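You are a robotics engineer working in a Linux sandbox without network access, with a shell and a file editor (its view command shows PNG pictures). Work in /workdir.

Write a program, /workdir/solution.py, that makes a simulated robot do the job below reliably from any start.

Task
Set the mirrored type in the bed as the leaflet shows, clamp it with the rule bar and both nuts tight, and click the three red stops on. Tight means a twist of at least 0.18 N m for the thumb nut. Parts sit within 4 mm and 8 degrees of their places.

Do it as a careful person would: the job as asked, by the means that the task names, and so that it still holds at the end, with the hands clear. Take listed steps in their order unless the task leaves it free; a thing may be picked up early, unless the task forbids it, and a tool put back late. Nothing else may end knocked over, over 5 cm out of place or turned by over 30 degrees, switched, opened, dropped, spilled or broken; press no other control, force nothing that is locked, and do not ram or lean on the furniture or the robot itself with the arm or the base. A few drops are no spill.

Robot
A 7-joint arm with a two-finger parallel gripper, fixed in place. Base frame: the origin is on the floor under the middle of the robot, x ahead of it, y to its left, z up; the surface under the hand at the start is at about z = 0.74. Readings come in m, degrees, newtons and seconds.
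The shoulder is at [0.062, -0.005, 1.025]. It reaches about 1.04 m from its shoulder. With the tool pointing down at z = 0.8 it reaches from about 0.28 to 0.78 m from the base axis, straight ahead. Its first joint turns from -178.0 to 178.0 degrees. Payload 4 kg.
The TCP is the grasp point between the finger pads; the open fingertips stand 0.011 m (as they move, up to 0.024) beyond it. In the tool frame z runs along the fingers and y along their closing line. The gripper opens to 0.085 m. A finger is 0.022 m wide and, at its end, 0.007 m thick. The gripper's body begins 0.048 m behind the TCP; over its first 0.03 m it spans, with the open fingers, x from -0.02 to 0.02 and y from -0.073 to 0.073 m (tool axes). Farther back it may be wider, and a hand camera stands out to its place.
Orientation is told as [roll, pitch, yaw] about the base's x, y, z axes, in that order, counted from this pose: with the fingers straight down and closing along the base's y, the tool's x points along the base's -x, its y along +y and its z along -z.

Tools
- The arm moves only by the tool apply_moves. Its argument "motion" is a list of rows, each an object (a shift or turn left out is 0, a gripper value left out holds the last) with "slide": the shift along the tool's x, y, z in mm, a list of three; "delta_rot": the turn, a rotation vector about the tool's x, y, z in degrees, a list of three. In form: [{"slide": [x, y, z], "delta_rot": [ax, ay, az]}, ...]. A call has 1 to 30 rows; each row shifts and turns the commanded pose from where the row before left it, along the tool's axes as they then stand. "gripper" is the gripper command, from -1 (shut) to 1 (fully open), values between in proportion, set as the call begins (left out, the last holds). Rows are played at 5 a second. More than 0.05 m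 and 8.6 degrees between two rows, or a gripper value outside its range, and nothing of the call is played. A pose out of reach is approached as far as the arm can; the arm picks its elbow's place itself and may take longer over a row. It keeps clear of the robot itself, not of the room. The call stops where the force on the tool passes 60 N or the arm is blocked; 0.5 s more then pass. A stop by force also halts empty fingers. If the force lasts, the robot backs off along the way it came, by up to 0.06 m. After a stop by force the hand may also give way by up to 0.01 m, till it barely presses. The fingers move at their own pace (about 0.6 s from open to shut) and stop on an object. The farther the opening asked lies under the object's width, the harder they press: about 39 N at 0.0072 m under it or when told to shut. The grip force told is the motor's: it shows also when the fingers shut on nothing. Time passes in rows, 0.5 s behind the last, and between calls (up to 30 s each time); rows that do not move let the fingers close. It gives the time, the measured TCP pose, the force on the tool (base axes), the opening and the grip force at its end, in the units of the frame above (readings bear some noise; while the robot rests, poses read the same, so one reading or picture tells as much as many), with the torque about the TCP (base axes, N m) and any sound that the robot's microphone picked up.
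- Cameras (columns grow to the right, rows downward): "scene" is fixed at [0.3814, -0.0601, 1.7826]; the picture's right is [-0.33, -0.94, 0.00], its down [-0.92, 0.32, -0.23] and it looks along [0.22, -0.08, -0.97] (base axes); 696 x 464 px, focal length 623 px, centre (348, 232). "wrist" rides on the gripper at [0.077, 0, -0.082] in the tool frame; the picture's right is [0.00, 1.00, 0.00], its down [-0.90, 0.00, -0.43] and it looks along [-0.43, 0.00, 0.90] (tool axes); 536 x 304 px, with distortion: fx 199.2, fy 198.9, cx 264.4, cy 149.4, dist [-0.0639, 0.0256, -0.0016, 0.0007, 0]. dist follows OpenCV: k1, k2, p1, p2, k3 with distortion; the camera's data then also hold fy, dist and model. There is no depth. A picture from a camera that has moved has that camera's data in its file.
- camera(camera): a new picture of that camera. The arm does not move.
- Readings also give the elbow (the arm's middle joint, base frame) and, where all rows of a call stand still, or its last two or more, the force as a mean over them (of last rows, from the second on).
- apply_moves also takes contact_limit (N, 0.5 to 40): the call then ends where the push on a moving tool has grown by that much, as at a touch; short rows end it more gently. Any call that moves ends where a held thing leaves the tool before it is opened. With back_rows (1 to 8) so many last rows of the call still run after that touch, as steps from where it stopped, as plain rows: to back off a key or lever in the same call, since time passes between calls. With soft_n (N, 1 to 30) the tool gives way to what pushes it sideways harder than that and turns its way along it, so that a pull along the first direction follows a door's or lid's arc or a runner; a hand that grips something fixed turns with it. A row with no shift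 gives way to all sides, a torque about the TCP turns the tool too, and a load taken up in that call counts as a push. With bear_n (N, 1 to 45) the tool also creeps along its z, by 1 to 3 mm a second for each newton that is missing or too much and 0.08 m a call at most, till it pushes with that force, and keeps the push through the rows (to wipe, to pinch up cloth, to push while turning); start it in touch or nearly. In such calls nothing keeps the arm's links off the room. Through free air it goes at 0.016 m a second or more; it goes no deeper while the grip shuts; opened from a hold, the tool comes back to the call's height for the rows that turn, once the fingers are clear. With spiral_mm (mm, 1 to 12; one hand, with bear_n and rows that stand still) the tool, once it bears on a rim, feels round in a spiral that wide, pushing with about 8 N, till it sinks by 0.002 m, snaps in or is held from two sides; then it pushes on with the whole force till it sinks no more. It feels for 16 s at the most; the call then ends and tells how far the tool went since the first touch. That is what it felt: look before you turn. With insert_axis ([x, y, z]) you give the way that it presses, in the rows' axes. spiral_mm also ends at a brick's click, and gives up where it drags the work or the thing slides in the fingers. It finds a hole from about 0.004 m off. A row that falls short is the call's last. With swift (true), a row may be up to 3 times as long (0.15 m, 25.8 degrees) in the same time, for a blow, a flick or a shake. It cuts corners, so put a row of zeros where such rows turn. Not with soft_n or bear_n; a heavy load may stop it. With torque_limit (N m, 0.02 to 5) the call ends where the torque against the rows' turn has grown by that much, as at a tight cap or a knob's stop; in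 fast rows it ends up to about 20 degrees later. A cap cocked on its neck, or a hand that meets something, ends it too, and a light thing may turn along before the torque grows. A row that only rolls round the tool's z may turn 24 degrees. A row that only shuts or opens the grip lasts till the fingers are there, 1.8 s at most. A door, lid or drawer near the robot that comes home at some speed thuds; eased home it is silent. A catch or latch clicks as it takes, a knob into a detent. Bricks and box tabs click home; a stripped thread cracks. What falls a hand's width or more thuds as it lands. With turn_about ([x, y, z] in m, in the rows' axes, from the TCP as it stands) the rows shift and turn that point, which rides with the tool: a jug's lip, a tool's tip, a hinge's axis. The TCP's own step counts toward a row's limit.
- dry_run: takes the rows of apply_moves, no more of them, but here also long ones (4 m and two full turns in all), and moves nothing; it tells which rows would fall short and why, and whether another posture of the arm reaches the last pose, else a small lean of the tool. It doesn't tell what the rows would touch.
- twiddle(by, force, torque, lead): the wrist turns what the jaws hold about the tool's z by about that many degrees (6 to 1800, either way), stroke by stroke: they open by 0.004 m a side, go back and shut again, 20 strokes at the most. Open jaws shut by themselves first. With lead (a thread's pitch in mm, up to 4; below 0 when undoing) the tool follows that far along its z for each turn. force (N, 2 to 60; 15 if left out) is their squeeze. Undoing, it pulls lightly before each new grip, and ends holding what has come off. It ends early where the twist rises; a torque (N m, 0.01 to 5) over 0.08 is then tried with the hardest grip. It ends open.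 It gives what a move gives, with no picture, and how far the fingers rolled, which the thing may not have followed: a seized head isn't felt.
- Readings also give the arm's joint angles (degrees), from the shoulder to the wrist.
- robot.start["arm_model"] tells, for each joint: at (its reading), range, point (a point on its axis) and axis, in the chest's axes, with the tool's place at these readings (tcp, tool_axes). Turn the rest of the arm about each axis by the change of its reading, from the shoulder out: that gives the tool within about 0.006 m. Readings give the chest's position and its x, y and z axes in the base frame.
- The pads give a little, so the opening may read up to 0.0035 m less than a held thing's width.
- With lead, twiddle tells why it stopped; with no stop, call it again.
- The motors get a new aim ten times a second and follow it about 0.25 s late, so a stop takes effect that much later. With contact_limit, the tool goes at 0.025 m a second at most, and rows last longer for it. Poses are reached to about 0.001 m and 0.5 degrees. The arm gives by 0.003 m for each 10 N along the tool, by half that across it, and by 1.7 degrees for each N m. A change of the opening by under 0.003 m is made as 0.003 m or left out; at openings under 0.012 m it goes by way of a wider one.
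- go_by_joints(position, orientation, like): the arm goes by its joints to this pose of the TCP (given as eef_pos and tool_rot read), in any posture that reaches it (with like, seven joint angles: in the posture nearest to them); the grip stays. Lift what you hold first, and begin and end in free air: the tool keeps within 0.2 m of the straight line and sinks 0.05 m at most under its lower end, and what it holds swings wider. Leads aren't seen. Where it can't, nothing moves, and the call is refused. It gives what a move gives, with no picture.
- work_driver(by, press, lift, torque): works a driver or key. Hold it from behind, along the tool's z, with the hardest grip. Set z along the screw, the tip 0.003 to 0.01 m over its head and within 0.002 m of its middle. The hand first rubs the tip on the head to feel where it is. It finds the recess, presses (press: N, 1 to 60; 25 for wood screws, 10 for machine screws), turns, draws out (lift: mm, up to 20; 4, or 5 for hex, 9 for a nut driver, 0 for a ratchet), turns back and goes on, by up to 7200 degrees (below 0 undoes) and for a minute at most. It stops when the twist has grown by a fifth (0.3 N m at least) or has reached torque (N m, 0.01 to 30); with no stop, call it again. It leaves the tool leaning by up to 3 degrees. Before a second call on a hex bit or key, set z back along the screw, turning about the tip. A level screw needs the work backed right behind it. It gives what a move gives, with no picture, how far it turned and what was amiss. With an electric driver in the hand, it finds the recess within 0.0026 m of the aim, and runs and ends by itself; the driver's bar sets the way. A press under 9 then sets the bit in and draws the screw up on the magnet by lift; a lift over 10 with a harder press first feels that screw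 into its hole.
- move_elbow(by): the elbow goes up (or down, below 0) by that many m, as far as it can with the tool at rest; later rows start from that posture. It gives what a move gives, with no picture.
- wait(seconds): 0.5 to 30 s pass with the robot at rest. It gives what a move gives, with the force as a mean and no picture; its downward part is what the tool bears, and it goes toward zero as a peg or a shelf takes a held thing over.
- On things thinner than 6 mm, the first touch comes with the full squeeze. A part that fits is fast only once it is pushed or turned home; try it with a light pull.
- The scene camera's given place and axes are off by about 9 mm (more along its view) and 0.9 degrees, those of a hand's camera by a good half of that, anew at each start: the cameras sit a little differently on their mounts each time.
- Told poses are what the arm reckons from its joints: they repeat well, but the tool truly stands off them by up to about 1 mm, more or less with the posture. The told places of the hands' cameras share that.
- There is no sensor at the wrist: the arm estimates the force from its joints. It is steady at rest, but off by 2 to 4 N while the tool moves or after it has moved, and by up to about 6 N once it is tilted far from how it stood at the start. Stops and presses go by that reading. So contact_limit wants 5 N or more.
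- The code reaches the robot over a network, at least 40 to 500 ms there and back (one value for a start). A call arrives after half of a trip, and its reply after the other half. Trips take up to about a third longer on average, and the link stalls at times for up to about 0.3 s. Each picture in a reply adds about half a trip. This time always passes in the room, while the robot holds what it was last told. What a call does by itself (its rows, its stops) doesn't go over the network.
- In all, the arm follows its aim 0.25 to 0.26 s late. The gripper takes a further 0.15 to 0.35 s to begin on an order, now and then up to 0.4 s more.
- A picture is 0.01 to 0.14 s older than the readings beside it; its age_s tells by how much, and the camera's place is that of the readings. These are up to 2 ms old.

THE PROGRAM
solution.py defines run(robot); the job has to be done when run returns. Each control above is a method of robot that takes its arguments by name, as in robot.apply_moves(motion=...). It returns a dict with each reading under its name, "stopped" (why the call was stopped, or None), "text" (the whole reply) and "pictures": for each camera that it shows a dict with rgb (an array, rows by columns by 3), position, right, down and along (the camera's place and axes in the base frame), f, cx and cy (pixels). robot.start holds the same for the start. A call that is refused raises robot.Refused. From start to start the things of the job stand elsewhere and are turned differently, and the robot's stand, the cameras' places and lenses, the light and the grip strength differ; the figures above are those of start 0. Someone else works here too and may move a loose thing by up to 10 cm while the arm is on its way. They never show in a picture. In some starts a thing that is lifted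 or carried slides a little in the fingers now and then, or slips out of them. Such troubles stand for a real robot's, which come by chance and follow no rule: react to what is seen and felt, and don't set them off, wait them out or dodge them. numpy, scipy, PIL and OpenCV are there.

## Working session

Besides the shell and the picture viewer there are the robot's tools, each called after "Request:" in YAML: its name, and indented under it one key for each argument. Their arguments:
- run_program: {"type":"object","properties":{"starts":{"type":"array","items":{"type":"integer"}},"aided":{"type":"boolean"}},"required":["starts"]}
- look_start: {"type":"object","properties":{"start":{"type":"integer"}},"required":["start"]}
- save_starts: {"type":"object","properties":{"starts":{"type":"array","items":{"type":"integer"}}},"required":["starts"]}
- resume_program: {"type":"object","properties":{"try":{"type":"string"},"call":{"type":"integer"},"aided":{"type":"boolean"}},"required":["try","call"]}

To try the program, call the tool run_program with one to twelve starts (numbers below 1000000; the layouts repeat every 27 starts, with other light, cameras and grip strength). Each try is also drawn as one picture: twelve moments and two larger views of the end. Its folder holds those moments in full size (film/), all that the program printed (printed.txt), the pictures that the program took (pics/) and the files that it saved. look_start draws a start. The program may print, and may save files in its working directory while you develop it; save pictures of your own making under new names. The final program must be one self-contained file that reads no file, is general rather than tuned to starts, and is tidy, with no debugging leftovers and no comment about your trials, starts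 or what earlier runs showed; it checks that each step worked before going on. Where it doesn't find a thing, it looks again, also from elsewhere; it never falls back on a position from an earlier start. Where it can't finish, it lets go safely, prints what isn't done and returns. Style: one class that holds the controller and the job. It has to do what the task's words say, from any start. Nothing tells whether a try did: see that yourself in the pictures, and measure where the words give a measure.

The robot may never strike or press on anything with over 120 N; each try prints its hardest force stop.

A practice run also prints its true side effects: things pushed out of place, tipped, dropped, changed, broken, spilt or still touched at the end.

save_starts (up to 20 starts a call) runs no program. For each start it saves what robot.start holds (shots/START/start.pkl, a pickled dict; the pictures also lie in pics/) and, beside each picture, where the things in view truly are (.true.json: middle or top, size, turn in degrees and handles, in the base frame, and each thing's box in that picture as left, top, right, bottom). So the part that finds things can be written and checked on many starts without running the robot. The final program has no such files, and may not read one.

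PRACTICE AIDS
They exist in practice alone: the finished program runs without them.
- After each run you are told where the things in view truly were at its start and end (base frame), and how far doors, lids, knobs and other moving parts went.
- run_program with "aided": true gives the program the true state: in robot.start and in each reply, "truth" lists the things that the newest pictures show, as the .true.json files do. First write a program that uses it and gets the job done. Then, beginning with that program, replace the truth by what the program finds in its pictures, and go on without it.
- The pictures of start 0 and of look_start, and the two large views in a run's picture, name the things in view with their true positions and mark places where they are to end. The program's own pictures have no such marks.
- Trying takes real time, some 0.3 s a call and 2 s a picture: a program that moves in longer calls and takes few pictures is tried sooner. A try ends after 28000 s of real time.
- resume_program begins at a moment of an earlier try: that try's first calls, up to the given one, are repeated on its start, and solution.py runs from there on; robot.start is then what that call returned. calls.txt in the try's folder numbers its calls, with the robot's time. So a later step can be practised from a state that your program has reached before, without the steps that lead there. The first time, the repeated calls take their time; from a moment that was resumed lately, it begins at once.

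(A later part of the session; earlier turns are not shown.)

```bash
cd /workdir; sed -n 1,420p solution.py
```

```text
"""Sets mirrored type in its bed, clamps it with the rule bar and two nuts, and clicks three stops on.

Things are found by fitting their edges to pictures of the hand camera, which is first calibrated
on the bed. Lengths are in mm, angles in degrees, and poses are 4 x 4 matrices in the base frame.
"""
import itertools
import re
from types import SimpleNamespace as Record

import cv2
import numpy as np
from numpy.lib.stride_tricks import sliding_window_view
from scipy.ndimage import gaussian_filter1d
from scipy.optimize import linprog
from scipy.spatial.transform import Rotation

X, Y, Z = np.eye(3)


# ------------------------------------------------------------------------------------------ poses

def frame(rotation=np.eye(3), place=(0, 0, 0)):
    rotation, place = np.asarray(rotation, float), np.asarray(place, float)
    pose = np.zeros(np.broadcast_shapes(rotation.shape[:-2], place.shape[:-1]) + (4, 4))
    pose[..., :3, :3], pose[..., :3, 3], pose[..., 3, 3] = rotation, place, 1
    return pose


def shift(x=0.0, y=0.0, z=0.0):
    return frame(place=np.stack(np.broadcast_arrays(x, y, z), -1))


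def turn(axis, angle):
    vector = np.radians(np.asarray(angle, float))[..., None] * axis
    return frame(Rotation.from_rotvec(vector.reshape(-1, 3)).as_matrix().reshape(vector.shape + (3,)))


def inverse(pose):
    back = np.swapaxes(pose[..., :3, :3], -1, -2)
    return frame(back, -(back @ pose[..., :3, 3:])[..., 0])


def carried(pose, points):
    return points @ np.swapaxes(pose[..., :3, :3], -1, -2) + pose[..., None, :3, 3]


def step_of(pose):
    """The pose as a shift and a rotation vector."""
    return np.r_[pose[:3, 3], Rotation.from_matrix(pose[:3, :3]).as_rotvec(degrees=True)]


def pose_of(step):
    return frame(Rotation.from_rotvec(step[3:], degrees=True).as_matrix(), step[:3])


def between(start, end, share):
    """Goes the given share of the way along a straight line, turning evenly."""
    return start @ pose_of(step_of(inverse(start) @ end) * share)


def lean(direction):
    return np.degrees(np.arccos(np.clip(direction[..., 2], -1, 1)))


def bearing(direction):
    return np.degrees(np.arctan2(direction[..., 1], direction[..., 0]))


def wrapped(angle):
    return (angle + 180) % 360 - 180


def grid(*axes):
    return [values.ravel() for values in np.meshgrid(*axes, indexing="ij")]


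DOWN = turn(Y, 180)


# ----------------------------------------------------------------------------------------- shapes
# A shape has edges, to be seen, and boxes, to be kept clear of. An edge is a table row: a point,
# its direction, the normals of its two faces, the rule that says when it shows, whether it is
# brighter (1) or darker (-1) outside, and whether it is a mark that tells the thing or its way round.

AT, ALONG, FACE, WALL, RULE, SIGN, MARK = slice(0, 3), slice(3, 6), slice(6, 9), slice(9, 12), 12, 13, 14
EITHER, BOTH, OUTLINE, BRINK = range(4)


def arc(a, b, first, last, count, x=0.0):
    angle = np.radians(np.linspace(first, last, count))
    return np.c_[x + a * np.cos(angle), b * np.sin(angle)]


def circle(radius, count=36):
    return arc(radius, radius, 0, 360, count + 1)[:-1]


def oblong(length, width, corner=0.0):
    middles = np.array([[1, 1], [-1, 1], [-1, -1], [1, -1]]) * [length / 2 - corner, width / 2 - corner]
    return np.vstack([middle + arc(corner, corner, 90 * k, 90 * k + 90, 7 if corner else 1)
                      for k, middle in enumerate(middles)])


def mirrored(half):
    return np.vstack([half, np.array(half)[::-1] * [-1, 1]])


def rim(outline, z, rule, spacing, sign=0, face=1, wall=1, mark=0):
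    """Edges round a level outline that runs anticlockwise."""
    outline = np.asarray(outline, float)
    sides = np.roll(outline, -1, 0) - outline
    lengths = np.linalg.norm(sides, axis=1)
    ends = np.cumsum(lengths)
    count = max(round(ends[-1] / spacing), 6)
    way = (np.arange(count) + 0.5) * ends[-1] / count
    side = np.searchsorted(ends, way)
    along = sides[side] / lengths[side, None]
    edges = np.zeros((count, 15))
    edges[:, AT] = np.c_[outline[side] + along * (way - ends[side] + lengths[side])[:, None], np.full(count, z)]
    edges[:, ALONG], edges[:, FACE] = np.c_[along, np.zeros(count)], face * Z
    edges[:, WALL] = wall * np.cross(edges[:, ALONG], Z)
    edges[:, RULE:] = rule, sign, mark
    return edges


def seams(outline, low, high, rule, count, mark=0):
    """Upright edges at the corners of an outline."""
    sides = np.c_[np.roll(outline, -1, 0) - outline, np.zeros(len(outline))]
    walls = np.cross(sides / np.linalg.norm(sides, axis=1)[:, None], Z)
    heights = low + (high - low) * (np.arange(count) + 0.5) / count
    return np.array([[*corner, z, *Z, *walls[k - 1], *walls[k], rule, 0, mark]
                     for k, corner in enumerate(outline) for z in heights])


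def post(radius, height, spacing, mark=0):
    """Edges of a round post that stands on something."""
    return np.vstack([rim(circle(radius), height, EITHER, spacing, mark=mark),
                      rim(circle(radius), 0, BOTH, spacing, mark=mark),
                      seams(circle(radius), 0, height, OUTLINE, round(height / spacing), mark)])


def placed(edges, x, y):
    return edges + np.r_[x, y, np.zeros(13)]


def box(length, width, low, high, x=0.0, y=0.0):
    return [[x - length / 2, y - width / 2, low], [x + length / 2, y + width / 2, high]]


def corners(boxes):
    picks = np.array(list(itertools.product((0, 1), repeat=3)))
    return boxes[:, picks, np.arange(3)].reshape(-1, 3)


def shape(kind, edges, boxes, spins=(0,), **more):
    """Spins are the turns about its own z after which the shape looks the same."""
    boxes = np.array(boxes, float)
    points = corners(boxes)
    return Record(kind=kind, edges=np.vstack(edges), boxes=boxes, corners=points, spins=turn(Z, spins),
                  middle=(points.min(0) + points.max(0)) / 2, **more)


def pinch(width, length, low, high, axes=frame()):
    """Two opposite faces that the jaws can take: so far apart along y, so long and between these heights."""
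    return Record(width=width, half=np.array([length, 0, high - low]) / 2, pose=axes @ shift(z=(low + high) / 2))


def slanted_pinch(lower, upper, slant):
    """Two long edges, given by their y and z, that the jaws can take at a slant."""
    (_, near, height), (_, far, _) = carried(turn(X, -slant), np.array([(0, *lower), (0, *upper)]))
    return pinch(far - near, 20, height - 1.5, height + 1.5, turn(X, slant) @ shift(y=(near + far) / 2))


def block_shape(width, strokes, two_way):
    foot, body = oblong(width, 42), oblong(width, 32)
    ledge, groove = rim(foot, 6, EITHER, 3), rim(body, 6, BOTH, 3)
    edges = [rim(body, 21, EITHER, 3), seams(body, 6, 21, EITHER, 5), seams(foot, 0, 6, EITHER, 2),
             rim(foot, 0, EITHER, 3, face=-1), ledge[abs(ledge[:, 1]) > 16], groove[abs(groove[:, 3]) > 0.5]]
    for stroke in strokes:
        edges += [rim(stroke, 23, BRINK, 2, sign=1, mark=1), rim(stroke, 21, BOTH, 2, sign=1, mark=1)]
    return shape("block", edges, [box(width, 42, 0, 6), box(width, 32, 6, 21)], (0, 180) if two_way else (0,),
                 width=width,
                 pinches=[pinch(32, width, 6, 21), pinch(42, width, 0, 6), pinch(width, 32, 0, 21, turn(Z, 90))],
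                 rests=[frame(), turn(Y, 90), turn(Y, -90), turn(X, 108.4), turn(X, -108.4), turn(Y, 180)])


# Each block's width, its face as seen from above, and whether it looks the same after a half turn.
HALF_N = np.array([(-11, -13.3), (-6.2, -13.3), (6.8, 6.5), (6.8, -13.3), (11, -13.3)])
BLOCKS = {
    "N": block_shape(25.8, [np.vstack([HALF_N, -HALF_N])], True),
    "I": block_shape(12.8, [mirrored([(4.6, -13.3), (4.6, -10.9), (2.2, -10.9), (2.2, 10.9), (4.6, 10.9),
                                      (4.6, 13.3)])], True),
    "G": block_shape(24.0, [np.vstack([arc(10.1, 13.4, -180, 151, 23), arc(5.7, 8.9, 133, -155, 16),
                                       [(-0.3, -3.4), (-0.3, 0.9), (-10.1, 0.9)]])], False),
    "H": block_shape(25.0, [mirrored([(6.2, -2.2), (6.2, -13.3), (10.6, -13.3), (10.6, 13.3), (6.2, 13.3),
                                      (6.2, 2.2)])], True),
    "T": block_shape(21.8, [mirrored([(2.3, -13.4), (2.3, 8.9), (9.2, 8.9), (9.2, 13.4)])], False),
    "star": block_shape(15.9, [np.roll(circle(1, 10), 1, 1)[::-1] * ([[2.7], [6.3]] * 5)], False),
    "O": block_shape(27.0, [arc(11.7, 13.4, 0, 345, 24), arc(7.2, 8.9, 345, 0, 24)], True),
    "W": block_shape(34.0, [np.vstack([[(0, 2.2)], mirrored([(4.2, -13.3), (8.2, -13.3), (15, 13.3), (10.9, 13.3),
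                                                             (6.1, -6), (1, 13.3)])])], False),
    "L": block_shape(19.0, [[(-7.7, -13.4), (7.7, -13.4), (7.7, 13.4), (3.2, 13.4), (3.2, -9), (-7.7, -9)]], False),
    "moon": block_shape(13.9, [np.vstack([arc(10.4, 10.8, -90, 90, 13, -5), arc(4.8, 7.7, 90, -90, 9, -5)])], False),
}

# The forme as the leaflet shows it, in the bed's frame: each row is set from the +x end of its pocket.
ROWS = {36: ("N", "I", "G", "H", "T"), -36: ("star", "O", "W", "L", "moon")}
POCKET, POCKET_DEPTH = (112.0, 42.8), 4.0
STUDS, STUD_HEIGHT = ((92, 0), (-92, 0)), 18.0
PINS, PIN_HEIGHT = ((-78, 55), (-36, -72), (36, -72)), 8.5
BED_THICKNESS, BOARD_THICKNESS, BAR_SEAT, BAR_THICKNESS, NUT_HEIGHT, STOP_HEIGHT = 12.0, 9.0, 2.0, 5.0, 10.6, 20.5
THREAD, PITCH = 5.6, 1.0
SNUG, TIGHT, FIRM = 0.2, 0.23, 0.36

BED_RIM = shape("bed", [rim(oblong(230, 170, 8), 0, EITHER, 6, sign=-1)], [box(230, 170, -BED_THICKNESS, 0)])
BED = shape(
    "bed",
    [BED_RIM.edges]
    + [rim(oblong(*POCKET) + (0, y), z, BOTH, 5, sign=sign, wall=-1)
       for y in ROWS for z, sign in ((0, 1), (-POCKET_DEPTH, -1))]
    + [placed(post(3, STUD_HEIGHT - 1, 3), *stud) for stud in STUDS]
    + [placed(post(2.9, PIN_HEIGHT, 2, mark=1), *pin) for pin in PINS],
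    [box(230, 170, -BED_THICKNESS, 0)] + [box(6, 6, 0, STUD_HEIGHT, *stud) for stud in STUDS]
    + [box(6, 6, 0, PIN_HEIGHT, *pin) for pin in PINS])
BOARD = shape(
    "board", [rim(oblong(270, 640), 0, EITHER, 10, sign=1)],
    [box(270, 640, -BOARD_THICKNESS, 0)] + [box(46, 9, 0, 8, 108, y) for y in (-50, 50)])
# The board lies in the middle of the table, and walls stand at the table's right and far edges.
WALLS = shape("walls", [np.empty((0, 15))], [box(4000, 1000, -800, 2000, y=-1115), box(1000, 4000, -800, 2000, 920)])
LEAFLET = shape("leaflet", [rim(oblong(297, 420) + (148.5, 0), 0, EITHER, 10, sign=-1)], [box(303, 426, -8, 3, 148.5)])
LEAFLET_FOOT = shape("leaflet", [LEAFLET.edges[LEAFLET.edges[:, 0] < 60]], [box(60, 420, -8, 0, 30)])
LEAFLET_LEAN = 60
BAR = shape(
    "bar",
    [rim(oblong(214, 38, 8), BAR_THICKNESS, EITHER, 4), rim(oblong(214, 38, 8), 0, BOTH, 8),
     rim(oblong(100, 5), 17, EITHER, 4, mark=1), rim(oblong(100, 5), BAR_THICKNESS, BOTH, 8),
     seams(oblong(100, 5), BAR_THICKNESS, 17, EITHER, 3)]
    + [placed(rim(circle(3.3), BAR_THICKNESS, BRINK, 1.5, wall=0, mark=1), *stud) for stud in STUDS],
    [box(214, 38, 0, BAR_THICKNESS), box(100, 5, BAR_THICKNESS, 17)], (0, 180),
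    pinches=[pinch(5, 20, BAR_THICKNESS, 17), pinch(38, 20, 0, BAR_THICKNESS)]
    + [slanted_pinch((-19, 0), (2.5, 17), slant) for slant in (22, 28, 34)],
    rests=[frame(), turn(X, 20), turn(X, -20)])
BAR_SLIDES = shift(np.arange(-84, 85, 6))  # The bar's long edges fit wherever it is put along them.
NUT = shape(
    "nut",
    [rim(circle(12.5), NUT_HEIGHT, EITHER, 2), rim(circle(12.5), 0, EITHER, 2, face=-1),
     seams(circle(12.5), 0, NUT_HEIGHT, OUTLINE, 5)]
    + [rim(circle(3), z, BRINK, 1.5, sign=face, face=face, wall=0, mark=1) for z, face in ((NUT_HEIGHT, 1), (0, -1))],
    [box(25, 25, 0, NUT_HEIGHT)], range(0, 180, 15), pinches=[pinch(25, 12, 0, NUT_HEIGHT)],
    rests=[frame(), turn(Y, 90), turn(Y, -90)])
STOP = shape(
    "stop",
    [rim(circle(6.7), STOP_HEIGHT, EITHER, 1.5), rim(circle(6.7), 0, EITHER, 1.5, face=-1),
     seams(circle(6.7), 0, STOP_HEIGHT, OUTLINE, 12)],
    [box(13.8, 13.8, 0, STOP_HEIGHT)], range(0, 180, 15),
    pinches=[pinch(13.8, 8, 0, STOP_HEIGHT), pinch(STOP_HEIGHT, 8, -4, 4, shift(z=STOP_HEIGHT / 2) @ turn(X, 90))],
    rests=[frame(), turn(Y, 90), turn(Y, -90)])


def middle_of(form, pose):
    return carried(pose, form.middle[None])[..., 0, :]


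def over(thing, points):
    return (abs(carried(inverse(thing.pose), points)[..., :2]) < thing.form.boxes[0, 1, :2] + 0.5).all(-1)


def laid(form, turns, x, y, level):
    """The turned shape with its middle over a spot and its lowest point on a level."""
    poses = turns @ shift(*-form.middle)
    return shift(x, y, level - carried(poses, form.corners)[..., 2].min(-1)) @ poses


# ------------------------------------------------------------------------------------------- hand

FULL_OPENING, HOVER = 85.0, 45.0
SWEEPS = (440, 215), (550, 260)  # How far to either side the camera goes, and from how far it looks.
MOUNT = frame(Rotation.from_matrix([[0, -0.9026, -0.4305], [1, 0, 0], [0, -0.4305, 0.9026]]).as_matrix(),
              (76.7, 0, -82.1))


def fingertip(opening):
    """How far the fingertips stand beyond the TCP; they swing on links."""
    return np.sqrt(57.5 ** 2 - (opening / 2 - 5.7) ** 2) - 33.3


def hand_boxes(opening):
    """Boxes in the tool frame: the two pads first, then the rest of the fingers, the hand and the wrist."""
    tip, half = fingertip(opening), opening / 2
    finger = [(22, 0, 7, tip - 38, tip), (16, 7, 12, tip - 38, tip - 6), (39, 0, 31, tip - 64, tip - 36)]
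    boxes = [box(width, outer - inner, low, high, y=side * (half + (inner + outer) / 2))
             for width, inner, outer, low, high in finger for side in (1, -1)]
    return np.array(boxes + [box(42, 2 * max(half + 31, 66), -100, -52), box(76, 80, -145, -68),
                             box(24, 44, -140, -85, -50), box(94, 94, -350, -140), box(50, 96, -185, -135, 60),
                             box(40, 32, -125, -64, 78), box(30, 20, -130, -85, 50)])


def solids(pose, boxes):
    """Boxes as the poses of their middles and their half sizes."""
    return pose[..., None, :, :] @ frame(place=boxes.mean(1)), (boxes[:, 1] - boxes[:, 0]) / 2


def gaps(first, second):
    """The least gap between each of the first solids and all of the second, by separating axes."""
    (a, a_half), (b, b_half) = first, second
    relative = inverse(a)[..., None, :, :] @ b
    axes, offset = relative[..., :3, :3], relative[..., :3, 3]
    size, a_half = abs(axes), a_half[:, None]
    gap = np.maximum((abs(offset) - a_half - (size * b_half[:, None]).sum(-1)).max(-1),
                     (abs((axes * offset[..., None]).sum(-2)) - b_half - (size * a_half[..., None]).sum(-2)).max(-1))
    for i, j in itertools.product(range(3), repeat=2):
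        i1, i2, j1, j2 = (i + 1) % 3, (i + 2) % 3, (j + 1) % 3, (j + 2) % 3
        across = (abs(offset[..., i2] * axes[..., i1, j] - offset[..., i1] * axes[..., i2, j])
                  - a_half[..., i1] * size[..., i2, j] - a_half[..., i2] * size[..., i1, j]
                  - b_half[:, j1] * size[..., i, j2] - b_half[:, j2] * size[..., i, j1])
        sine = np.sqrt(np.maximum(1 - size[..., i, j] ** 2, 0))
        gap = np.where(sine > 0.05, np.maximum(gap, across / np.maximum(sine, 0.05)), gap)
    return gap.min(-1)


def grasps(form, straight):
    """Ways to hold a shape, all or those from straight above: tool poses in its frame, widths and costs."""
    ways = []
    if straight:
        pitch, flip, aside, depth = grid([0], (0, 180), np.arange(-9, 10), (2, 3, 4, 5))
    else:
        pitch, flip, aside, depth = grid(np.arange(0, 360, 15), (0, 180), (-8, -4, 0, 4, 8), (-2, 1, 2.5, 4, 7, 10))
    for faces in form.pinches[:1 if straight else None]:
        tools = turn(Y, pitch) @ DOWN @ turn(Z, flip) @ shift(aside, 0, depth - fingertip(faces.width))
        spots = np.transpose(grid(np.linspace(-1, 1, 9), [0], np.linspace(-1, 1, 9))) * faces.half
        spots = carried(inverse(tools), spots)
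        cover = ((abs(spots[..., 0]) < 11) & (spots[..., 2] < fingertip(faces.width))).mean(1)
        clear = gaps(solids(faces.pose @ tools, hand_boxes(faces.width + 4)), solids(frame(), form.boxes)).min(1) > 1.5
        cost = 3 * (1 - cover) + 0.04 * abs(aside) - 0.02 * depth + 6 / min(faces.half[::2]) ** 2
        good = clear & (cover > 0.3)
        ways.append(Record(poses=faces.pose @ tools[good], width=faces.width, costs=cost[good]))
    return ways


# --------------------------------------------------------------------------------------- pictures
# A view is a picture with the lens's data and the pose and opening of the hand that took it.

def pixels(view, points):
    """Where points of the camera's frame show in the picture."""
    k1, k2, p1, p2 = view.dist[:4]
    depth = np.maximum(points[..., 2], 1e-3)
    x, y = points[..., 0] / depth, points[..., 1] / depth
    r2 = np.minimum(x * x + y * y, 4)
    radial = 1 + k1 * r2 + k2 * r2 * r2
    return np.stack([x * radial + 2 * p1 * x * y + p2 * (r2 + 2 * x * x),
                     y * radial + 2 * p2 * x * y + p1 * (r2 + 2 * y * y)], -1) * view.focal + view.centre


def sampled(image, at, how=cv2.INTER_LINEAR):
    return cv2.remap(image, np.clip(at, -1e4, 1e4).astype(np.float32), None, how, borderMode=cv2.BORDER_REPLICATE)


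def inside(view, at, margin=3):
    return ((at > margin) & (at < np.array(view.rgb.shape[1::-1]) - 1 - margin)).all(-1)


def hidden(points, eye, boxes):
    """Whether boxes stand between points and an eye."""
    ray = (eye[..., None, :] - points)[..., None, :]
    ray = np.where(abs(ray) < 1e-6, 1e-6, ray)
    one, other = (boxes[:, 0] + 0.2 - points[:, None]) / ray, (boxes[:, 1] - 0.2 - points[:, None]) / ray
    return (np.maximum(np.minimum(one, other).max(-1), 0) < np.minimum(np.maximum(one, other).min(-1), 1)).any(-1)


def showing(form, eye):
    """Which edges of a shape show from an eye, or from each of several, given in the shape's frame."""
    edges = form.edges
    face, wall = [eye @ edges[:, side].T > (edges[:, side] * edges[:, AT]).sum(1) for side in (FACE, WALL)]
    shows = np.choose(edges[:, RULE].astype(int), [face | wall, face & wall, face ^ wall, face & ~wall])
    return shows & ~hidden(edges[:, AT], eye, form.boxes) if form.kind in ("block", "bar") else shows


def nearest_edges(view, at, normal, sign, reach):
    """Looks along each normal for a step in colour; gives its offset in pixels and its contrast."""
    offsets = np.arange(-reach - 2, reach + 2.01, 0.5)
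    line = at[:, None] + offsets[:, None] * normal[:, None]
    across = normal[:, None, ::-1] * (1, -1)
    profile = sum(sampled(view.rgb, line + k * across, cv2.INTER_CUBIC) for k in (-1, 0, 1)) / 3
    slope = 2 * gaussian_filter1d(profile, 1.2, axis=1, order=1)
    size = np.sqrt((slope ** 2).mean(2))
    strength = np.where(slope[..., :2].sum(2) * sign[:, None] < 0, 0, size / (profile.mean(2) + 40))
    peak = (size > np.roll(size, 1, 1)) & (size >= np.roll(size, -1, 1)) & (abs(offsets) <= reach)
    best = 1 + (peak * np.sqrt(strength) * np.exp(-0.5 * (offsets / reach) ** 2))[:, 1:-1].argmax(1)
    rows = np.arange(len(at))
    before, top, after = (size[rows, best + k] for k in (-1, 0, 1))
    fine = 0.25 * (before - after) / np.minimum(before - 2 * top + after, -1e-6)
    return offsets[best] + np.clip(fine, -0.5, 0.5), (peak * strength)[rows, best]


def edge_maps(patch, known):
    """How well a patch has an edge across each of 16 directions: first of any sign, then brighter ahead."""
    smooth = cv2.GaussianBlur(patch, (0, 0), 0.8)
    rows, columns = (cv2.Sobel(smooth, cv2.CV_32F, *order) / 8 for order in ((0, 1), (1, 0)))
    strongest = (rows ** 2 + columns ** 2).argmax(2)[..., None]
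    row, column = (np.take_along_axis(slope, strongest, 2)[..., 0] for slope in (rows, columns))
    contrast = np.hypot(row, column) / (smooth.mean(2) + 40)
    weight = known * contrast ** 2 / (contrast ** 2 + 0.04 ** 2)
    cosine = np.cos(np.arctan2(column, row) - np.arange(16, dtype=np.float32)[:, None, None] * np.float32(np.pi / 8))
    maps = np.concatenate([cosine ** 4 - 0.375, 1.2 * (np.maximum(cosine, 0) ** 4 - 0.19 - 0.2 * (cosine < 0))])
    return np.array([cv2.GaussianBlur(layer * weight, (0, 0), 1.2)[::2, ::2] for layer in maps])


class Typesetter:
    """The controller and the job. A step that can't be done raises RuntimeError."""

    def __init__(self, robot):
        self.robot = robot
        model = robot.start["arm_model"]
        joints = 1000 * np.array(model["point"])
        self.shoulder = 1000 * np.array(robot.start["chest position"]) + (*joints[0, :2], joints[1, 2])
        self.links = np.linalg.norm(np.diff([*joints[1::2], 1000 * np.array(model["tcp"])], axis=0), axis=1)
        self.limits = np.array(model["range"])
        self.mount = MOUNT
        self.table = 740.0
        self.bed, self.board, self.leaflet = (Record(form=form, pose=None) for form in (BED, BOARD, LEAFLET))
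```

Request:
run_program:
  starts: [237,238,239,240,241,242,243,244]

```text
start 237: the program ran to its end; ended at 1711 s after 869 calls; force stops 0; side effects: none; picture: runs/037_start237/film.png
truly, at the start (base frame, m): type bed middle [0.603, -0.125, 0.764], turned -90.0 degrees; letter n block middle [0.727, 0.096, 0.761], turned 76.0 degrees; letter i block middle [0.53, 0.112, 0.761], turned 93.0 degrees; letter g block middle [0.566, -0.474, 0.752], turned 64.0 degrees; letter h block middle [0.792, 0.202, 0.752], turned 5.0 degrees; letter t block middle [0.552, 0.221, 0.752], turned -49.0 degrees; star block middle [0.824, 0.025, 0.752], turned -115.0 degrees; letter o block middle [0.599, 0.04, 0.761], turned 154.0 degrees; letter w block middle [0.7, 0.159, 0.761], turned 145.0 degrees; letter l block middle [0.62, 0.175, 0.761], turned -6.0 degrees; moon block middle [0.492, 0.026, 0.747], turned 6.0 degrees; brass rule bar middle [0.768, -0.164, 0.766], turned -92.0 degrees; thumb nut middle [0.681, -0.28, 0.754], turned -71.0 degrees; thumb nut middle [0.689, -0.45, 0.752], turned 70.0 degrees; lay stop middle [0.616, -0.462, 0.747], turned -34.0 degrees; lay stop middle [0.638, -0.271, 0.756], turned -124.0 degrees
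truly, at the end (base frame, m): type bed middle [0.605, -0.126, 0.764], turned -90.0 degrees; letter n block middle [0.64, -0.169, 0.768], turned -90.0 degrees; letter i block middle [0.641, -0.149, 0.768], turned 90.0 degrees; letter g block middle [0.641, -0.131, 0.768], turned -90.0 degrees; letter h block middle [0.641, -0.106, 0.769], turned -90.0 degrees; letter t block middle [0.641, -0.083, 0.769], turned -90.0 degrees; star block middle [0.569, -0.173, 0.768], turned -90.0 degrees; letter o block middle [0.569, -0.152, 0.768], turned -90.0 degrees; letter w block middle [0.569, -0.121, 0.769], turned -90.0 degrees; letter l block middle [0.569, -0.095, 0.769], turned -90.0 degrees; moon block middle [0.569, -0.077, 0.769], turned -90.0 degrees; brass rule bar middle [0.605, -0.126, 0.771], turned -90.0 degrees; thumb nut middle [0.605, -0.034, 0.773], turned -151.0 degrees; thumb nut middle [0.604, -0.218, 0.773], turned 96.0 degrees; lay stop middle [0.66, -0.048, 0.772], turned 101.0 degrees; lay stop middle [0.533, -0.089, 0.772], turned -120.0 degrees
The type is set and clamped, and the stops are on.

start 238: the program ran to its end; ended at 1577 s after 993 calls; force stops 0; side effects: none; picture: runs/037_start238/film.png
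truly, at the start (base frame, m): type bed middle [0.553, 0.225, 0.764], turned -90.0 degrees; letter n block middle [0.574, 0.564, 0.757], turned 124.0 degrees; letter i block middle [0.452, 0.44, 0.759], turned 91.0 degrees; letter g block middle [0.614, 0.074, 0.761], turned 101.0 degrees; letter h block middle [0.65, 0.417, 0.761], turned -143.0 degrees; letter t block middle [0.431, 0.381, 0.751], turned -9.0 degrees; star block middle [0.786, 0.445, 0.752], turned 57.0 degrees; letter o block middle [0.502, 0.498, 0.761], turned -151.0 degrees; letter w block middle [0.713, 0.517, 0.761], turned 129.0 degrees; letter l block middle [0.495, 0.574, 0.749], turned -36.0 degrees; moon block middle [0.59, 0.449, 0.761], turned -48.0 degrees; brass rule bar middle [0.701, 0.225, 0.766], turned -90.0 degrees; thumb nut middle [0.556, -0.01, 0.754], turned -94.0 degrees; thumb nut middle [0.537, -0.085, 0.754], turned 157.0 degrees; lay stop middle [0.668, -0.019, 0.756], turned -119.0 degrees; lay stop middle [0.488, -0.065, 0.756], turned 133.0 degrees
truly, at the end (base frame, m): type bed middle [0.553, 0.225, 0.764], turned -90.0 degrees; letter g block middle [0.589, 0.22, 0.769], turned -90.0 degrees; letter h block middle [0.589, 0.244, 0.769], turned -90.0 degrees; star block middle [0.735, 0.414, 0.755], turned 0.0 degrees; letter o block middle [0.413, 0.45, 0.752], turned 179.0 degrees; letter w block middle [0.713, 0.517, 0.761], turned 129.0 degrees; letter l block middle [0.495, 0.574, 0.749], turned -36.0 degrees; moon block middle [0.59, 0.449, 0.761], turned -48.0 degrees; brass rule bar middle [0.701, 0.225, 0.766], turned -90.0 degrees; grey work board middle [0.593, 0.225, 0.748], turned -90.0 degrees
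Stopped: the star could not be taken.
Not done: star not in place, O not in place, W not in place, L not in place, moon not in place, rule bar not in place, first nut not in place, second nut not in place, first stop not in place, second stop not in place, third stop not in place, first nut not fast, second nut not fast, first stop not fast, second stop not fast, third stop not fast

start 239: the program ran to its end; ended at 1526 s after 789 calls; force stops 0; side effects: none; picture: runs/037_start239/film.png
truly, at the start (base frame, m): type bed middle [0.57, -0.028, 0.764], turned -86.0 degrees; letter n block middle [0.679, 0.255, 0.761], turned 161.0 degrees; letter i block middle [0.717, 0.326, 0.761], turned -11.0 degrees; letter g block middle [0.561, -0.231, 0.761], turned 16.0 degrees; letter h block middle [0.551, 0.219, 0.759], turned -94.0 degrees; letter t block middle [0.676, 0.182, 0.761], turned -147.0 degrees; star block middle [0.897, 0.009, 0.752], turned 0.0 degrees; letter o block middle [0.666, 0.361, 0.757], turned -110.0 degrees; letter w block middle [0.717, 0.064, 0.761], turned 89.0 degrees; letter l block middle [0.598, 0.175, 0.761], turned 106.0 degrees; moon block middle [0.808, 0.247, 0.761], turned -36.0 degrees; brass rule bar middle [0.807, 0.037, 0.766], turned 110.0 degrees; thumb nut middle [0.756, -0.186, 0.754], turned -85.0 degrees; thumb nut middle [0.651, -0.186, 0.754], turned -6.0 degrees; lay stop middle [0.694, 0.013, 0.756], turned 164.0 degrees; lay stop middle [0.669, -0.229, 0.756], turned -141.0 degrees
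truly, at the end (base frame, m): type bed middle [0.57, -0.028, 0.764], turned -86.0 degrees; letter n block middle [0.609, -0.068, 0.768], turned 94.0 degrees; letter i block middle [0.608, -0.049, 0.768], turned -86.0 degrees; letter g block middle [0.606, -0.03, 0.768], turned -86.0 degrees; letter h block middle [0.604, -0.006, 0.768], turned -86.0 degrees; letter t block middle [0.603, 0.018, 0.769], turned -86.0 degrees; star block middle [0.538, -0.078, 0.768], turned -86.0 degrees; letter o block middle [0.536, -0.057, 0.768], turned 94.0 degrees; letter w block middle [0.534, -0.026, 0.768], turned -86.0 degrees; letter l block middle [0.532, 0.0, 0.769], turned -86.0 degrees; moon block middle [0.532, 0.017, 0.769], turned -86.0 degrees; brass rule bar middle [0.571, -0.028, 0.771], turned 94.0 degrees; thumb nut middle [0.577, -0.12, 0.773], turned 77.0 degrees; thumb nut middle [0.564, 0.064, 0.773], turned -56.0 degrees; lay stop middle [0.501, -0.069, 0.772], turned -168.0 degrees; lay stop middle [0.496, 0.003, 0.772], turned -63.0 degrees
The type is set and clamped, and the stops are on.

start 240: the program ran to its end; ended at 1497 s after 722 calls; force stops 0; side effects: none; picture: runs/037_start240/film.png
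truly, at the start (base frame, m): type bed middle [0.553, -0.075, 0.764], turned -90.0 degrees; letter n block middle [0.596, 0.145, 0.761], turned -90.0 degrees; letter i block middle [0.5, 0.159, 0.761], turned 138.0 degrees; letter g block middle [0.638, -0.274, 0.761], turned -25.0 degrees; letter h block middle [0.675, 0.191, 0.761], turned 147.0 degrees; letter t block middle [0.668, 0.077, 0.761], turned -130.0 degrees; star block middle [0.744, 0.123, 0.757], turned 99.0 degrees; letter o block middle [0.513, 0.09, 0.761], turned -90.0 degrees; letter w block middle [0.557, 0.259, 0.758], turned -24.0 degrees; letter l block middle [0.491, 0.222, 0.761], turned 89.0 degrees; moon block middle [0.691, 0.266, 0.751], turned -55.0 degrees; brass rule bar middle [0.712, -0.217, 0.762], turned -79.0 degrees; thumb nut middle [0.452, -0.329, 0.751], turned 49.0 degrees; thumb nut middle [0.581, -0.384, 0.754], turned 36.0 degrees; lay stop middle [0.651, -0.364, 0.756], turned 101.0 degrees; lay stop middle [0.53, -0.312, 0.756], turned -142.0 degrees
truly, at the end (base frame, m): type bed middle [0.554, -0.076, 0.764], turned -90.0 degrees; letter n block middle [0.589, -0.119, 0.768], turned -90.0 degrees; letter i block middle [0.589, -0.1, 0.768], turned -90.0 degrees; letter g block middle [0.59, -0.081, 0.768], turned -90.0 degrees; letter h block middle [0.589, -0.057, 0.769], turned 90.0 degrees; letter t block middle [0.589, -0.033, 0.769], turned -90.0 degrees; star block middle [0.518, -0.124, 0.768], turned -90.0 degrees; letter o block middle [0.518, -0.103, 0.768], turned -90.0 degrees; letter w block middle [0.518, -0.072, 0.768], turned -90.0 degrees; letter l block middle [0.518, -0.045, 0.769], turned -90.0 degrees; moon block middle [0.518, -0.028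, 0.769], turned -90.0 degrees; brass rule bar middle [0.554, -0.076, 0.771], turned 90.0 degrees; thumb nut middle [0.554, 0.016, 0.773], turned -33.0 degrees; thumb nut middle [0.553, -0.168, 0.773], turned 39.0 degrees; lay stop middle [0.482, -0.04, 0.772], turned -50.0 degrees; lay stop middle [0.481, -0.112, 0.772], turned -63.0 degrees
The type is set and clamped, and the stops are on.

start 241: the program ran to its end; ended at 1472 s after 775 calls; force stops 0; side effects: none; picture: runs/037_start241/film.png
truly, at the start (base frame, m): type bed middle [0.484, 0.2, 0.764], turned 16.0 degrees; letter n block middle [0.504, 0.56, 0.756], turned 85.0 degrees; letter i block middle [0.59, 0.472, 0.761], turned -93.0 degrees; letter g block middle [0.605, -0.123, 0.752], turned 164.0 degrees; letter h block middle [0.678, 0.445, 0.761], turned -90.0 degrees; letter t block middle [0.568, 0.562, 0.757], turned 145.0 degrees; star block middle [0.766, 0.15, 0.752], turned 169.0 degrees; letter o block middle [0.593, 0.423, 0.761], turned 47.0 degrees; letter w block middle [0.738, 0.565, 0.752], turned 141.0 degrees; letter l block middle [0.529, 0.449, 0.761], turned 76.0 degrees; moon block middle [0.471, 0.412, 0.761], turned -124.0 degrees; brass rule bar middle [0.675, 0.148, 0.764], turned 98.0 degrees; thumb nut middle [0.546, -0.086, 0.754], turned -120.0 degrees; thumb nut middle [0.642, -0.055, 0.754], turned -141.0 degrees; lay stop middle [0.467, -0.065, 0.756], turned 137.0 degrees; lay stop middle [0.46, -0.003, 0.756], turned 86.0 degrees
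truly, at the end (base frame, m): type bed middle [0.485, 0.2, 0.764], turned 16.0 degrees; letter n block middle [0.516, 0.247, 0.768], turned -164.0 degrees; letter i block middle [0.498, 0.241, 0.768], turned -164.0 degrees; letter g block middle [0.48, 0.237, 0.768], turned 16.0 degrees; letter h block middle [0.456, 0.23, 0.768], turned -164.0 degrees; letter t block middle [0.433, 0.223, 0.769], turned 15.0 degrees; star block middle [0.541, 0.179, 0.768], turned 16.0 degrees; letter o block middle [0.52, 0.173, 0.768], turned 16.0 degrees; letter w block middle [0.49, 0.165, 0.768], turned 16.0 degrees; letter l block middle [0.465, 0.158, 0.769], turned 16.0 degrees; moon block middle [0.448, 0.153, 0.769], turned 16.0 degrees; brass rule bar middle [0.485, 0.201, 0.771], turned 16.0 degrees; thumb nut middle [0.573, 0.225, 0.773], turned -100.0 degrees; thumb nut middle [0.396, 0.176, 0.773], turned 153.0 degrees; lay stop middle [0.395, 0.232, 0.772], turned -132.0 degrees; lay stop middle [0.47, 0.121, 0.772], turned -116.0 degrees
The type is set and clamped, and the stops are on.

start 242: the program ran to its end; ended at 1917 s after 905 calls; force stops 0; side effects: none; picture: runs/037_start242/film.png
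truly, at the start (base frame, m): type bed middle [0.603, 0.075, 0.764], turned -90.0 degrees; letter n block middle [0.612, 0.421, 0.752], turned -99.0 degrees; letter i block middle [0.536, 0.358, 0.761], turned 37.0 degrees; letter g block middle [0.62, -0.082, 0.761], turned -44.0 degrees; letter h block middle [0.728, 0.295, 0.761], turned -90.0 degrees; letter t block middle [0.79, 0.411, 0.757], turned 161.0 degrees; star block middle [0.728, 0.178, 0.761], turned -2.0 degrees; letter o block middle [0.668, 0.286, 0.761], turned 25.0 degrees; letter w block middle [0.728, 0.355, 0.761], turned -90.0 degrees; letter l block middle [0.656, 0.224, 0.761], turned 128.0 degrees; moon block middle [0.683, 0.421, 0.752], turned -104.0 degrees; brass rule bar middle [0.8, 0.076, 0.749], turned -90.0 degrees; thumb nut middle [0.698, -0.1, 0.754], turned -97.0 degrees; thumb nut middle [0.661, -0.207, 0.754], turned 118.0 degrees; lay stop middle [0.725, -0.258, 0.747], turned -22.0 degrees; lay stop middle [0.712, -0.226, 0.756], turned -117.0 degrees
truly, at the end (base frame, m): type bed middle [0.604, 0.075, 0.764], turned -90.0 degrees; letter n block middle [0.64, 0.032, 0.768], turned -90.0 degrees; letter i block middle [0.64, 0.051, 0.768], turned 90.0 degrees; letter g block middle [0.64, 0.07, 0.768], turned -90.0 degrees; letter h block middle [0.64, 0.094, 0.769], turned 90.0 degrees; letter t block middle [0.64, 0.118, 0.769], turned -90.0 degrees; star block middle [0.568, 0.027, 0.768], turned -90.0 degrees; letter o block middle [0.568, 0.049, 0.768], turned -90.0 degrees; letter w block middle [0.569, 0.079, 0.768], turned -90.0 degrees; letter l block middle [0.569, 0.106, 0.769], turned -90.0 degrees; moon block middle [0.568, 0.122, 0.769], turned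 -90.0 degrees; brass rule bar middle [0.605, 0.075, 0.771], turned -90.0 degrees; thumb nut middle [0.605, 0.167, 0.773], turned -57.0 degrees; thumb nut middle [0.604, -0.017, 0.773], turned -125.0 degrees; lay stop middle [0.532, 0.111, 0.772], turned -25.0 degrees; lay stop middle [0.532, 0.039, 0.772], turned -8.0 degrees
The type is set and clamped, and the stops are on.

start 243: the program ran to its end; ended at 1691 s after 783 calls; force stops 0; side effects: none; picture: runs/037_start243/film.png
truly, at the start (base frame, m): type bed middle [0.553, -0.075, 0.764], turned -90.0 degrees; letter n block middle [0.658, 0.128, 0.761], turned -95.0 degrees; letter i block middle [0.513, 0.2, 0.761], turned -90.0 degrees; letter g block middle [0.673, -0.429, 0.752], turned 68.0 degrees; letter h block middle [0.548, 0.259, 0.757], turned -144.0 degrees; letter t block middle [0.565, 0.13, 0.761], turned -166.0 degrees; star block middle [0.796, 0.093, 0.752], turned 166.0 degrees; letter o block middle [0.447, 0.149, 0.758], turned 55.0 degrees; letter w block middle [0.714, 0.27, 0.752], turned -69.0 degrees; letter l block middle [0.736, 0.191, 0.758], turned 87.0 degrees; moon block middle [0.612, 0.22, 0.761], turned 80.0 degrees; brass rule bar middle [0.7, -0.051, 0.766], turned 88.0 degrees; thumb nut middle [0.51, -0.415, 0.745], turned 35.0 degrees; thumb nut middle [0.629, -0.424, 0.745], turned -3.0 degrees; lay stop middle [0.634, -0.294, 0.756], turned 135.0 degrees; lay stop middle [0.489, -0.278, 0.756], turned 88.0 degrees
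truly, at the end (base frame, m): type bed middle [0.553, -0.076, 0.764], turned -90.0 degrees; letter n block middle [0.589, -0.119, 0.768], turned 90.0 degrees; letter i block middle [0.589, -0.1, 0.768], turned 90.0 degrees; letter g block middle [0.59, -0.081, 0.768], turned -90.0 degrees; letter h block middle [0.59, -0.056, 0.768], turned -90.0 degrees; letter t block middle [0.589, -0.033, 0.769], turned -90.0 degrees; star block middle [0.518, -0.124, 0.768], turned -90.0 degrees; letter o block middle [0.518, -0.102, 0.768], turned 90.0 degrees; letter w block middle [0.518, -0.072, 0.768], turned -90.0 degrees; letter l block middle [0.518, -0.045, 0.769], turned -90.0 degrees; moon block middle [0.517, -0.029, 0.769], turned -90.0 degrees; brass rule bar middle [0.554, -0.075, 0.771], turned 90.0 degrees; thumb nut middle [0.553, -0.168, 0.773], turned -100.0 degrees; thumb nut middle [0.553, 0.016, 0.773], turned 128.0 degrees; lay stop middle [0.481, -0.112, 0.772], turned -57.0 degrees; lay stop middle [0.481, -0.04, 0.772], turned -6.0 degrees
The type is set and clamped, and the stops are on.

start 244: the program ran to its end; ended at 1468 s after 732 calls; force stops 0; side effects: none; picture: runs/037_start244/film.png
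truly, at the start (base frame, m): type bed middle [0.553, 0.125, 0.764], turned -90.0 degrees; letter n block middle [0.594, 0.38, 0.761], turned 141.0 degrees; letter i block middle [0.646, 0.289, 0.761], turned 95.0 degrees; letter g block middle [0.689, -0.149, 0.761], turned -136.0 degrees; letter h block middle [0.487, 0.294, 0.761], turned -90.0 degrees; letter t block middle [0.594, 0.464, 0.756], turned -9.0 degrees; star block middle [0.734, 0.322, 0.759], turned -93.0 degrees; letter o block middle [0.598, 0.285, 0.761], turned 3.0 degrees; letter w block middle [0.703, 0.378, 0.761], turned -136.0 degrees; letter l block middle [0.53, 0.469, 0.752], turned 155.0 degrees; moon block middle [0.477, 0.344, 0.761], turned 7.0 degrees; brass rule bar middle [0.739, 0.11, 0.758], turned -94.0 degrees; thumb nut middle [0.555, -0.105, 0.754], turned -81.0 degrees; thumb nut middle [0.464, -0.048, 0.754], turned 163.0 degrees; lay stop middle [0.501, -0.071, 0.756], turned -151.0 degrees; lay stop middle [0.55, -0.028, 0.756], turned 57.0 degrees
truly, at the end (base frame, m): type bed middle [0.554, 0.125, 0.764], turned -90.0 degrees; letter n block middle [0.59, 0.082, 0.768], turned -90.0 degrees; letter i block middle [0.59, 0.102, 0.768], turned -90.0 degrees; letter g block middle [0.59, 0.12, 0.768], turned -90.0 degrees; letter h block middle [0.59, 0.145, 0.769], turned -90.0 degrees; letter t block middle [0.59, 0.168, 0.769], turned -90.0 degrees; star block middle [0.518, 0.077, 0.768], turned -90.0 degrees; letter o block middle [0.518, 0.099, 0.768], turned 90.0 degrees; letter w block middle [0.518, 0.129, 0.768], turned -90.0 degrees; letter l block middle [0.519, 0.156, 0.769], turned -90.0 degrees; moon block middle [0.519, 0.173, 0.769], turned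 -90.0 degrees; brass rule bar middle [0.555, 0.125, 0.771], turned 90.0 degrees; thumb nut middle [0.554, 0.217, 0.773], turned -127.0 degrees; thumb nut middle [0.554, 0.033, 0.773], turned -124.0 degrees; lay stop middle [0.482, 0.089, 0.772], turned 13.0 degrees; lay stop middle [0.482, 0.161, 0.772], turned -32.0 degrees
The type is set and clamped, and the stops are on.
```

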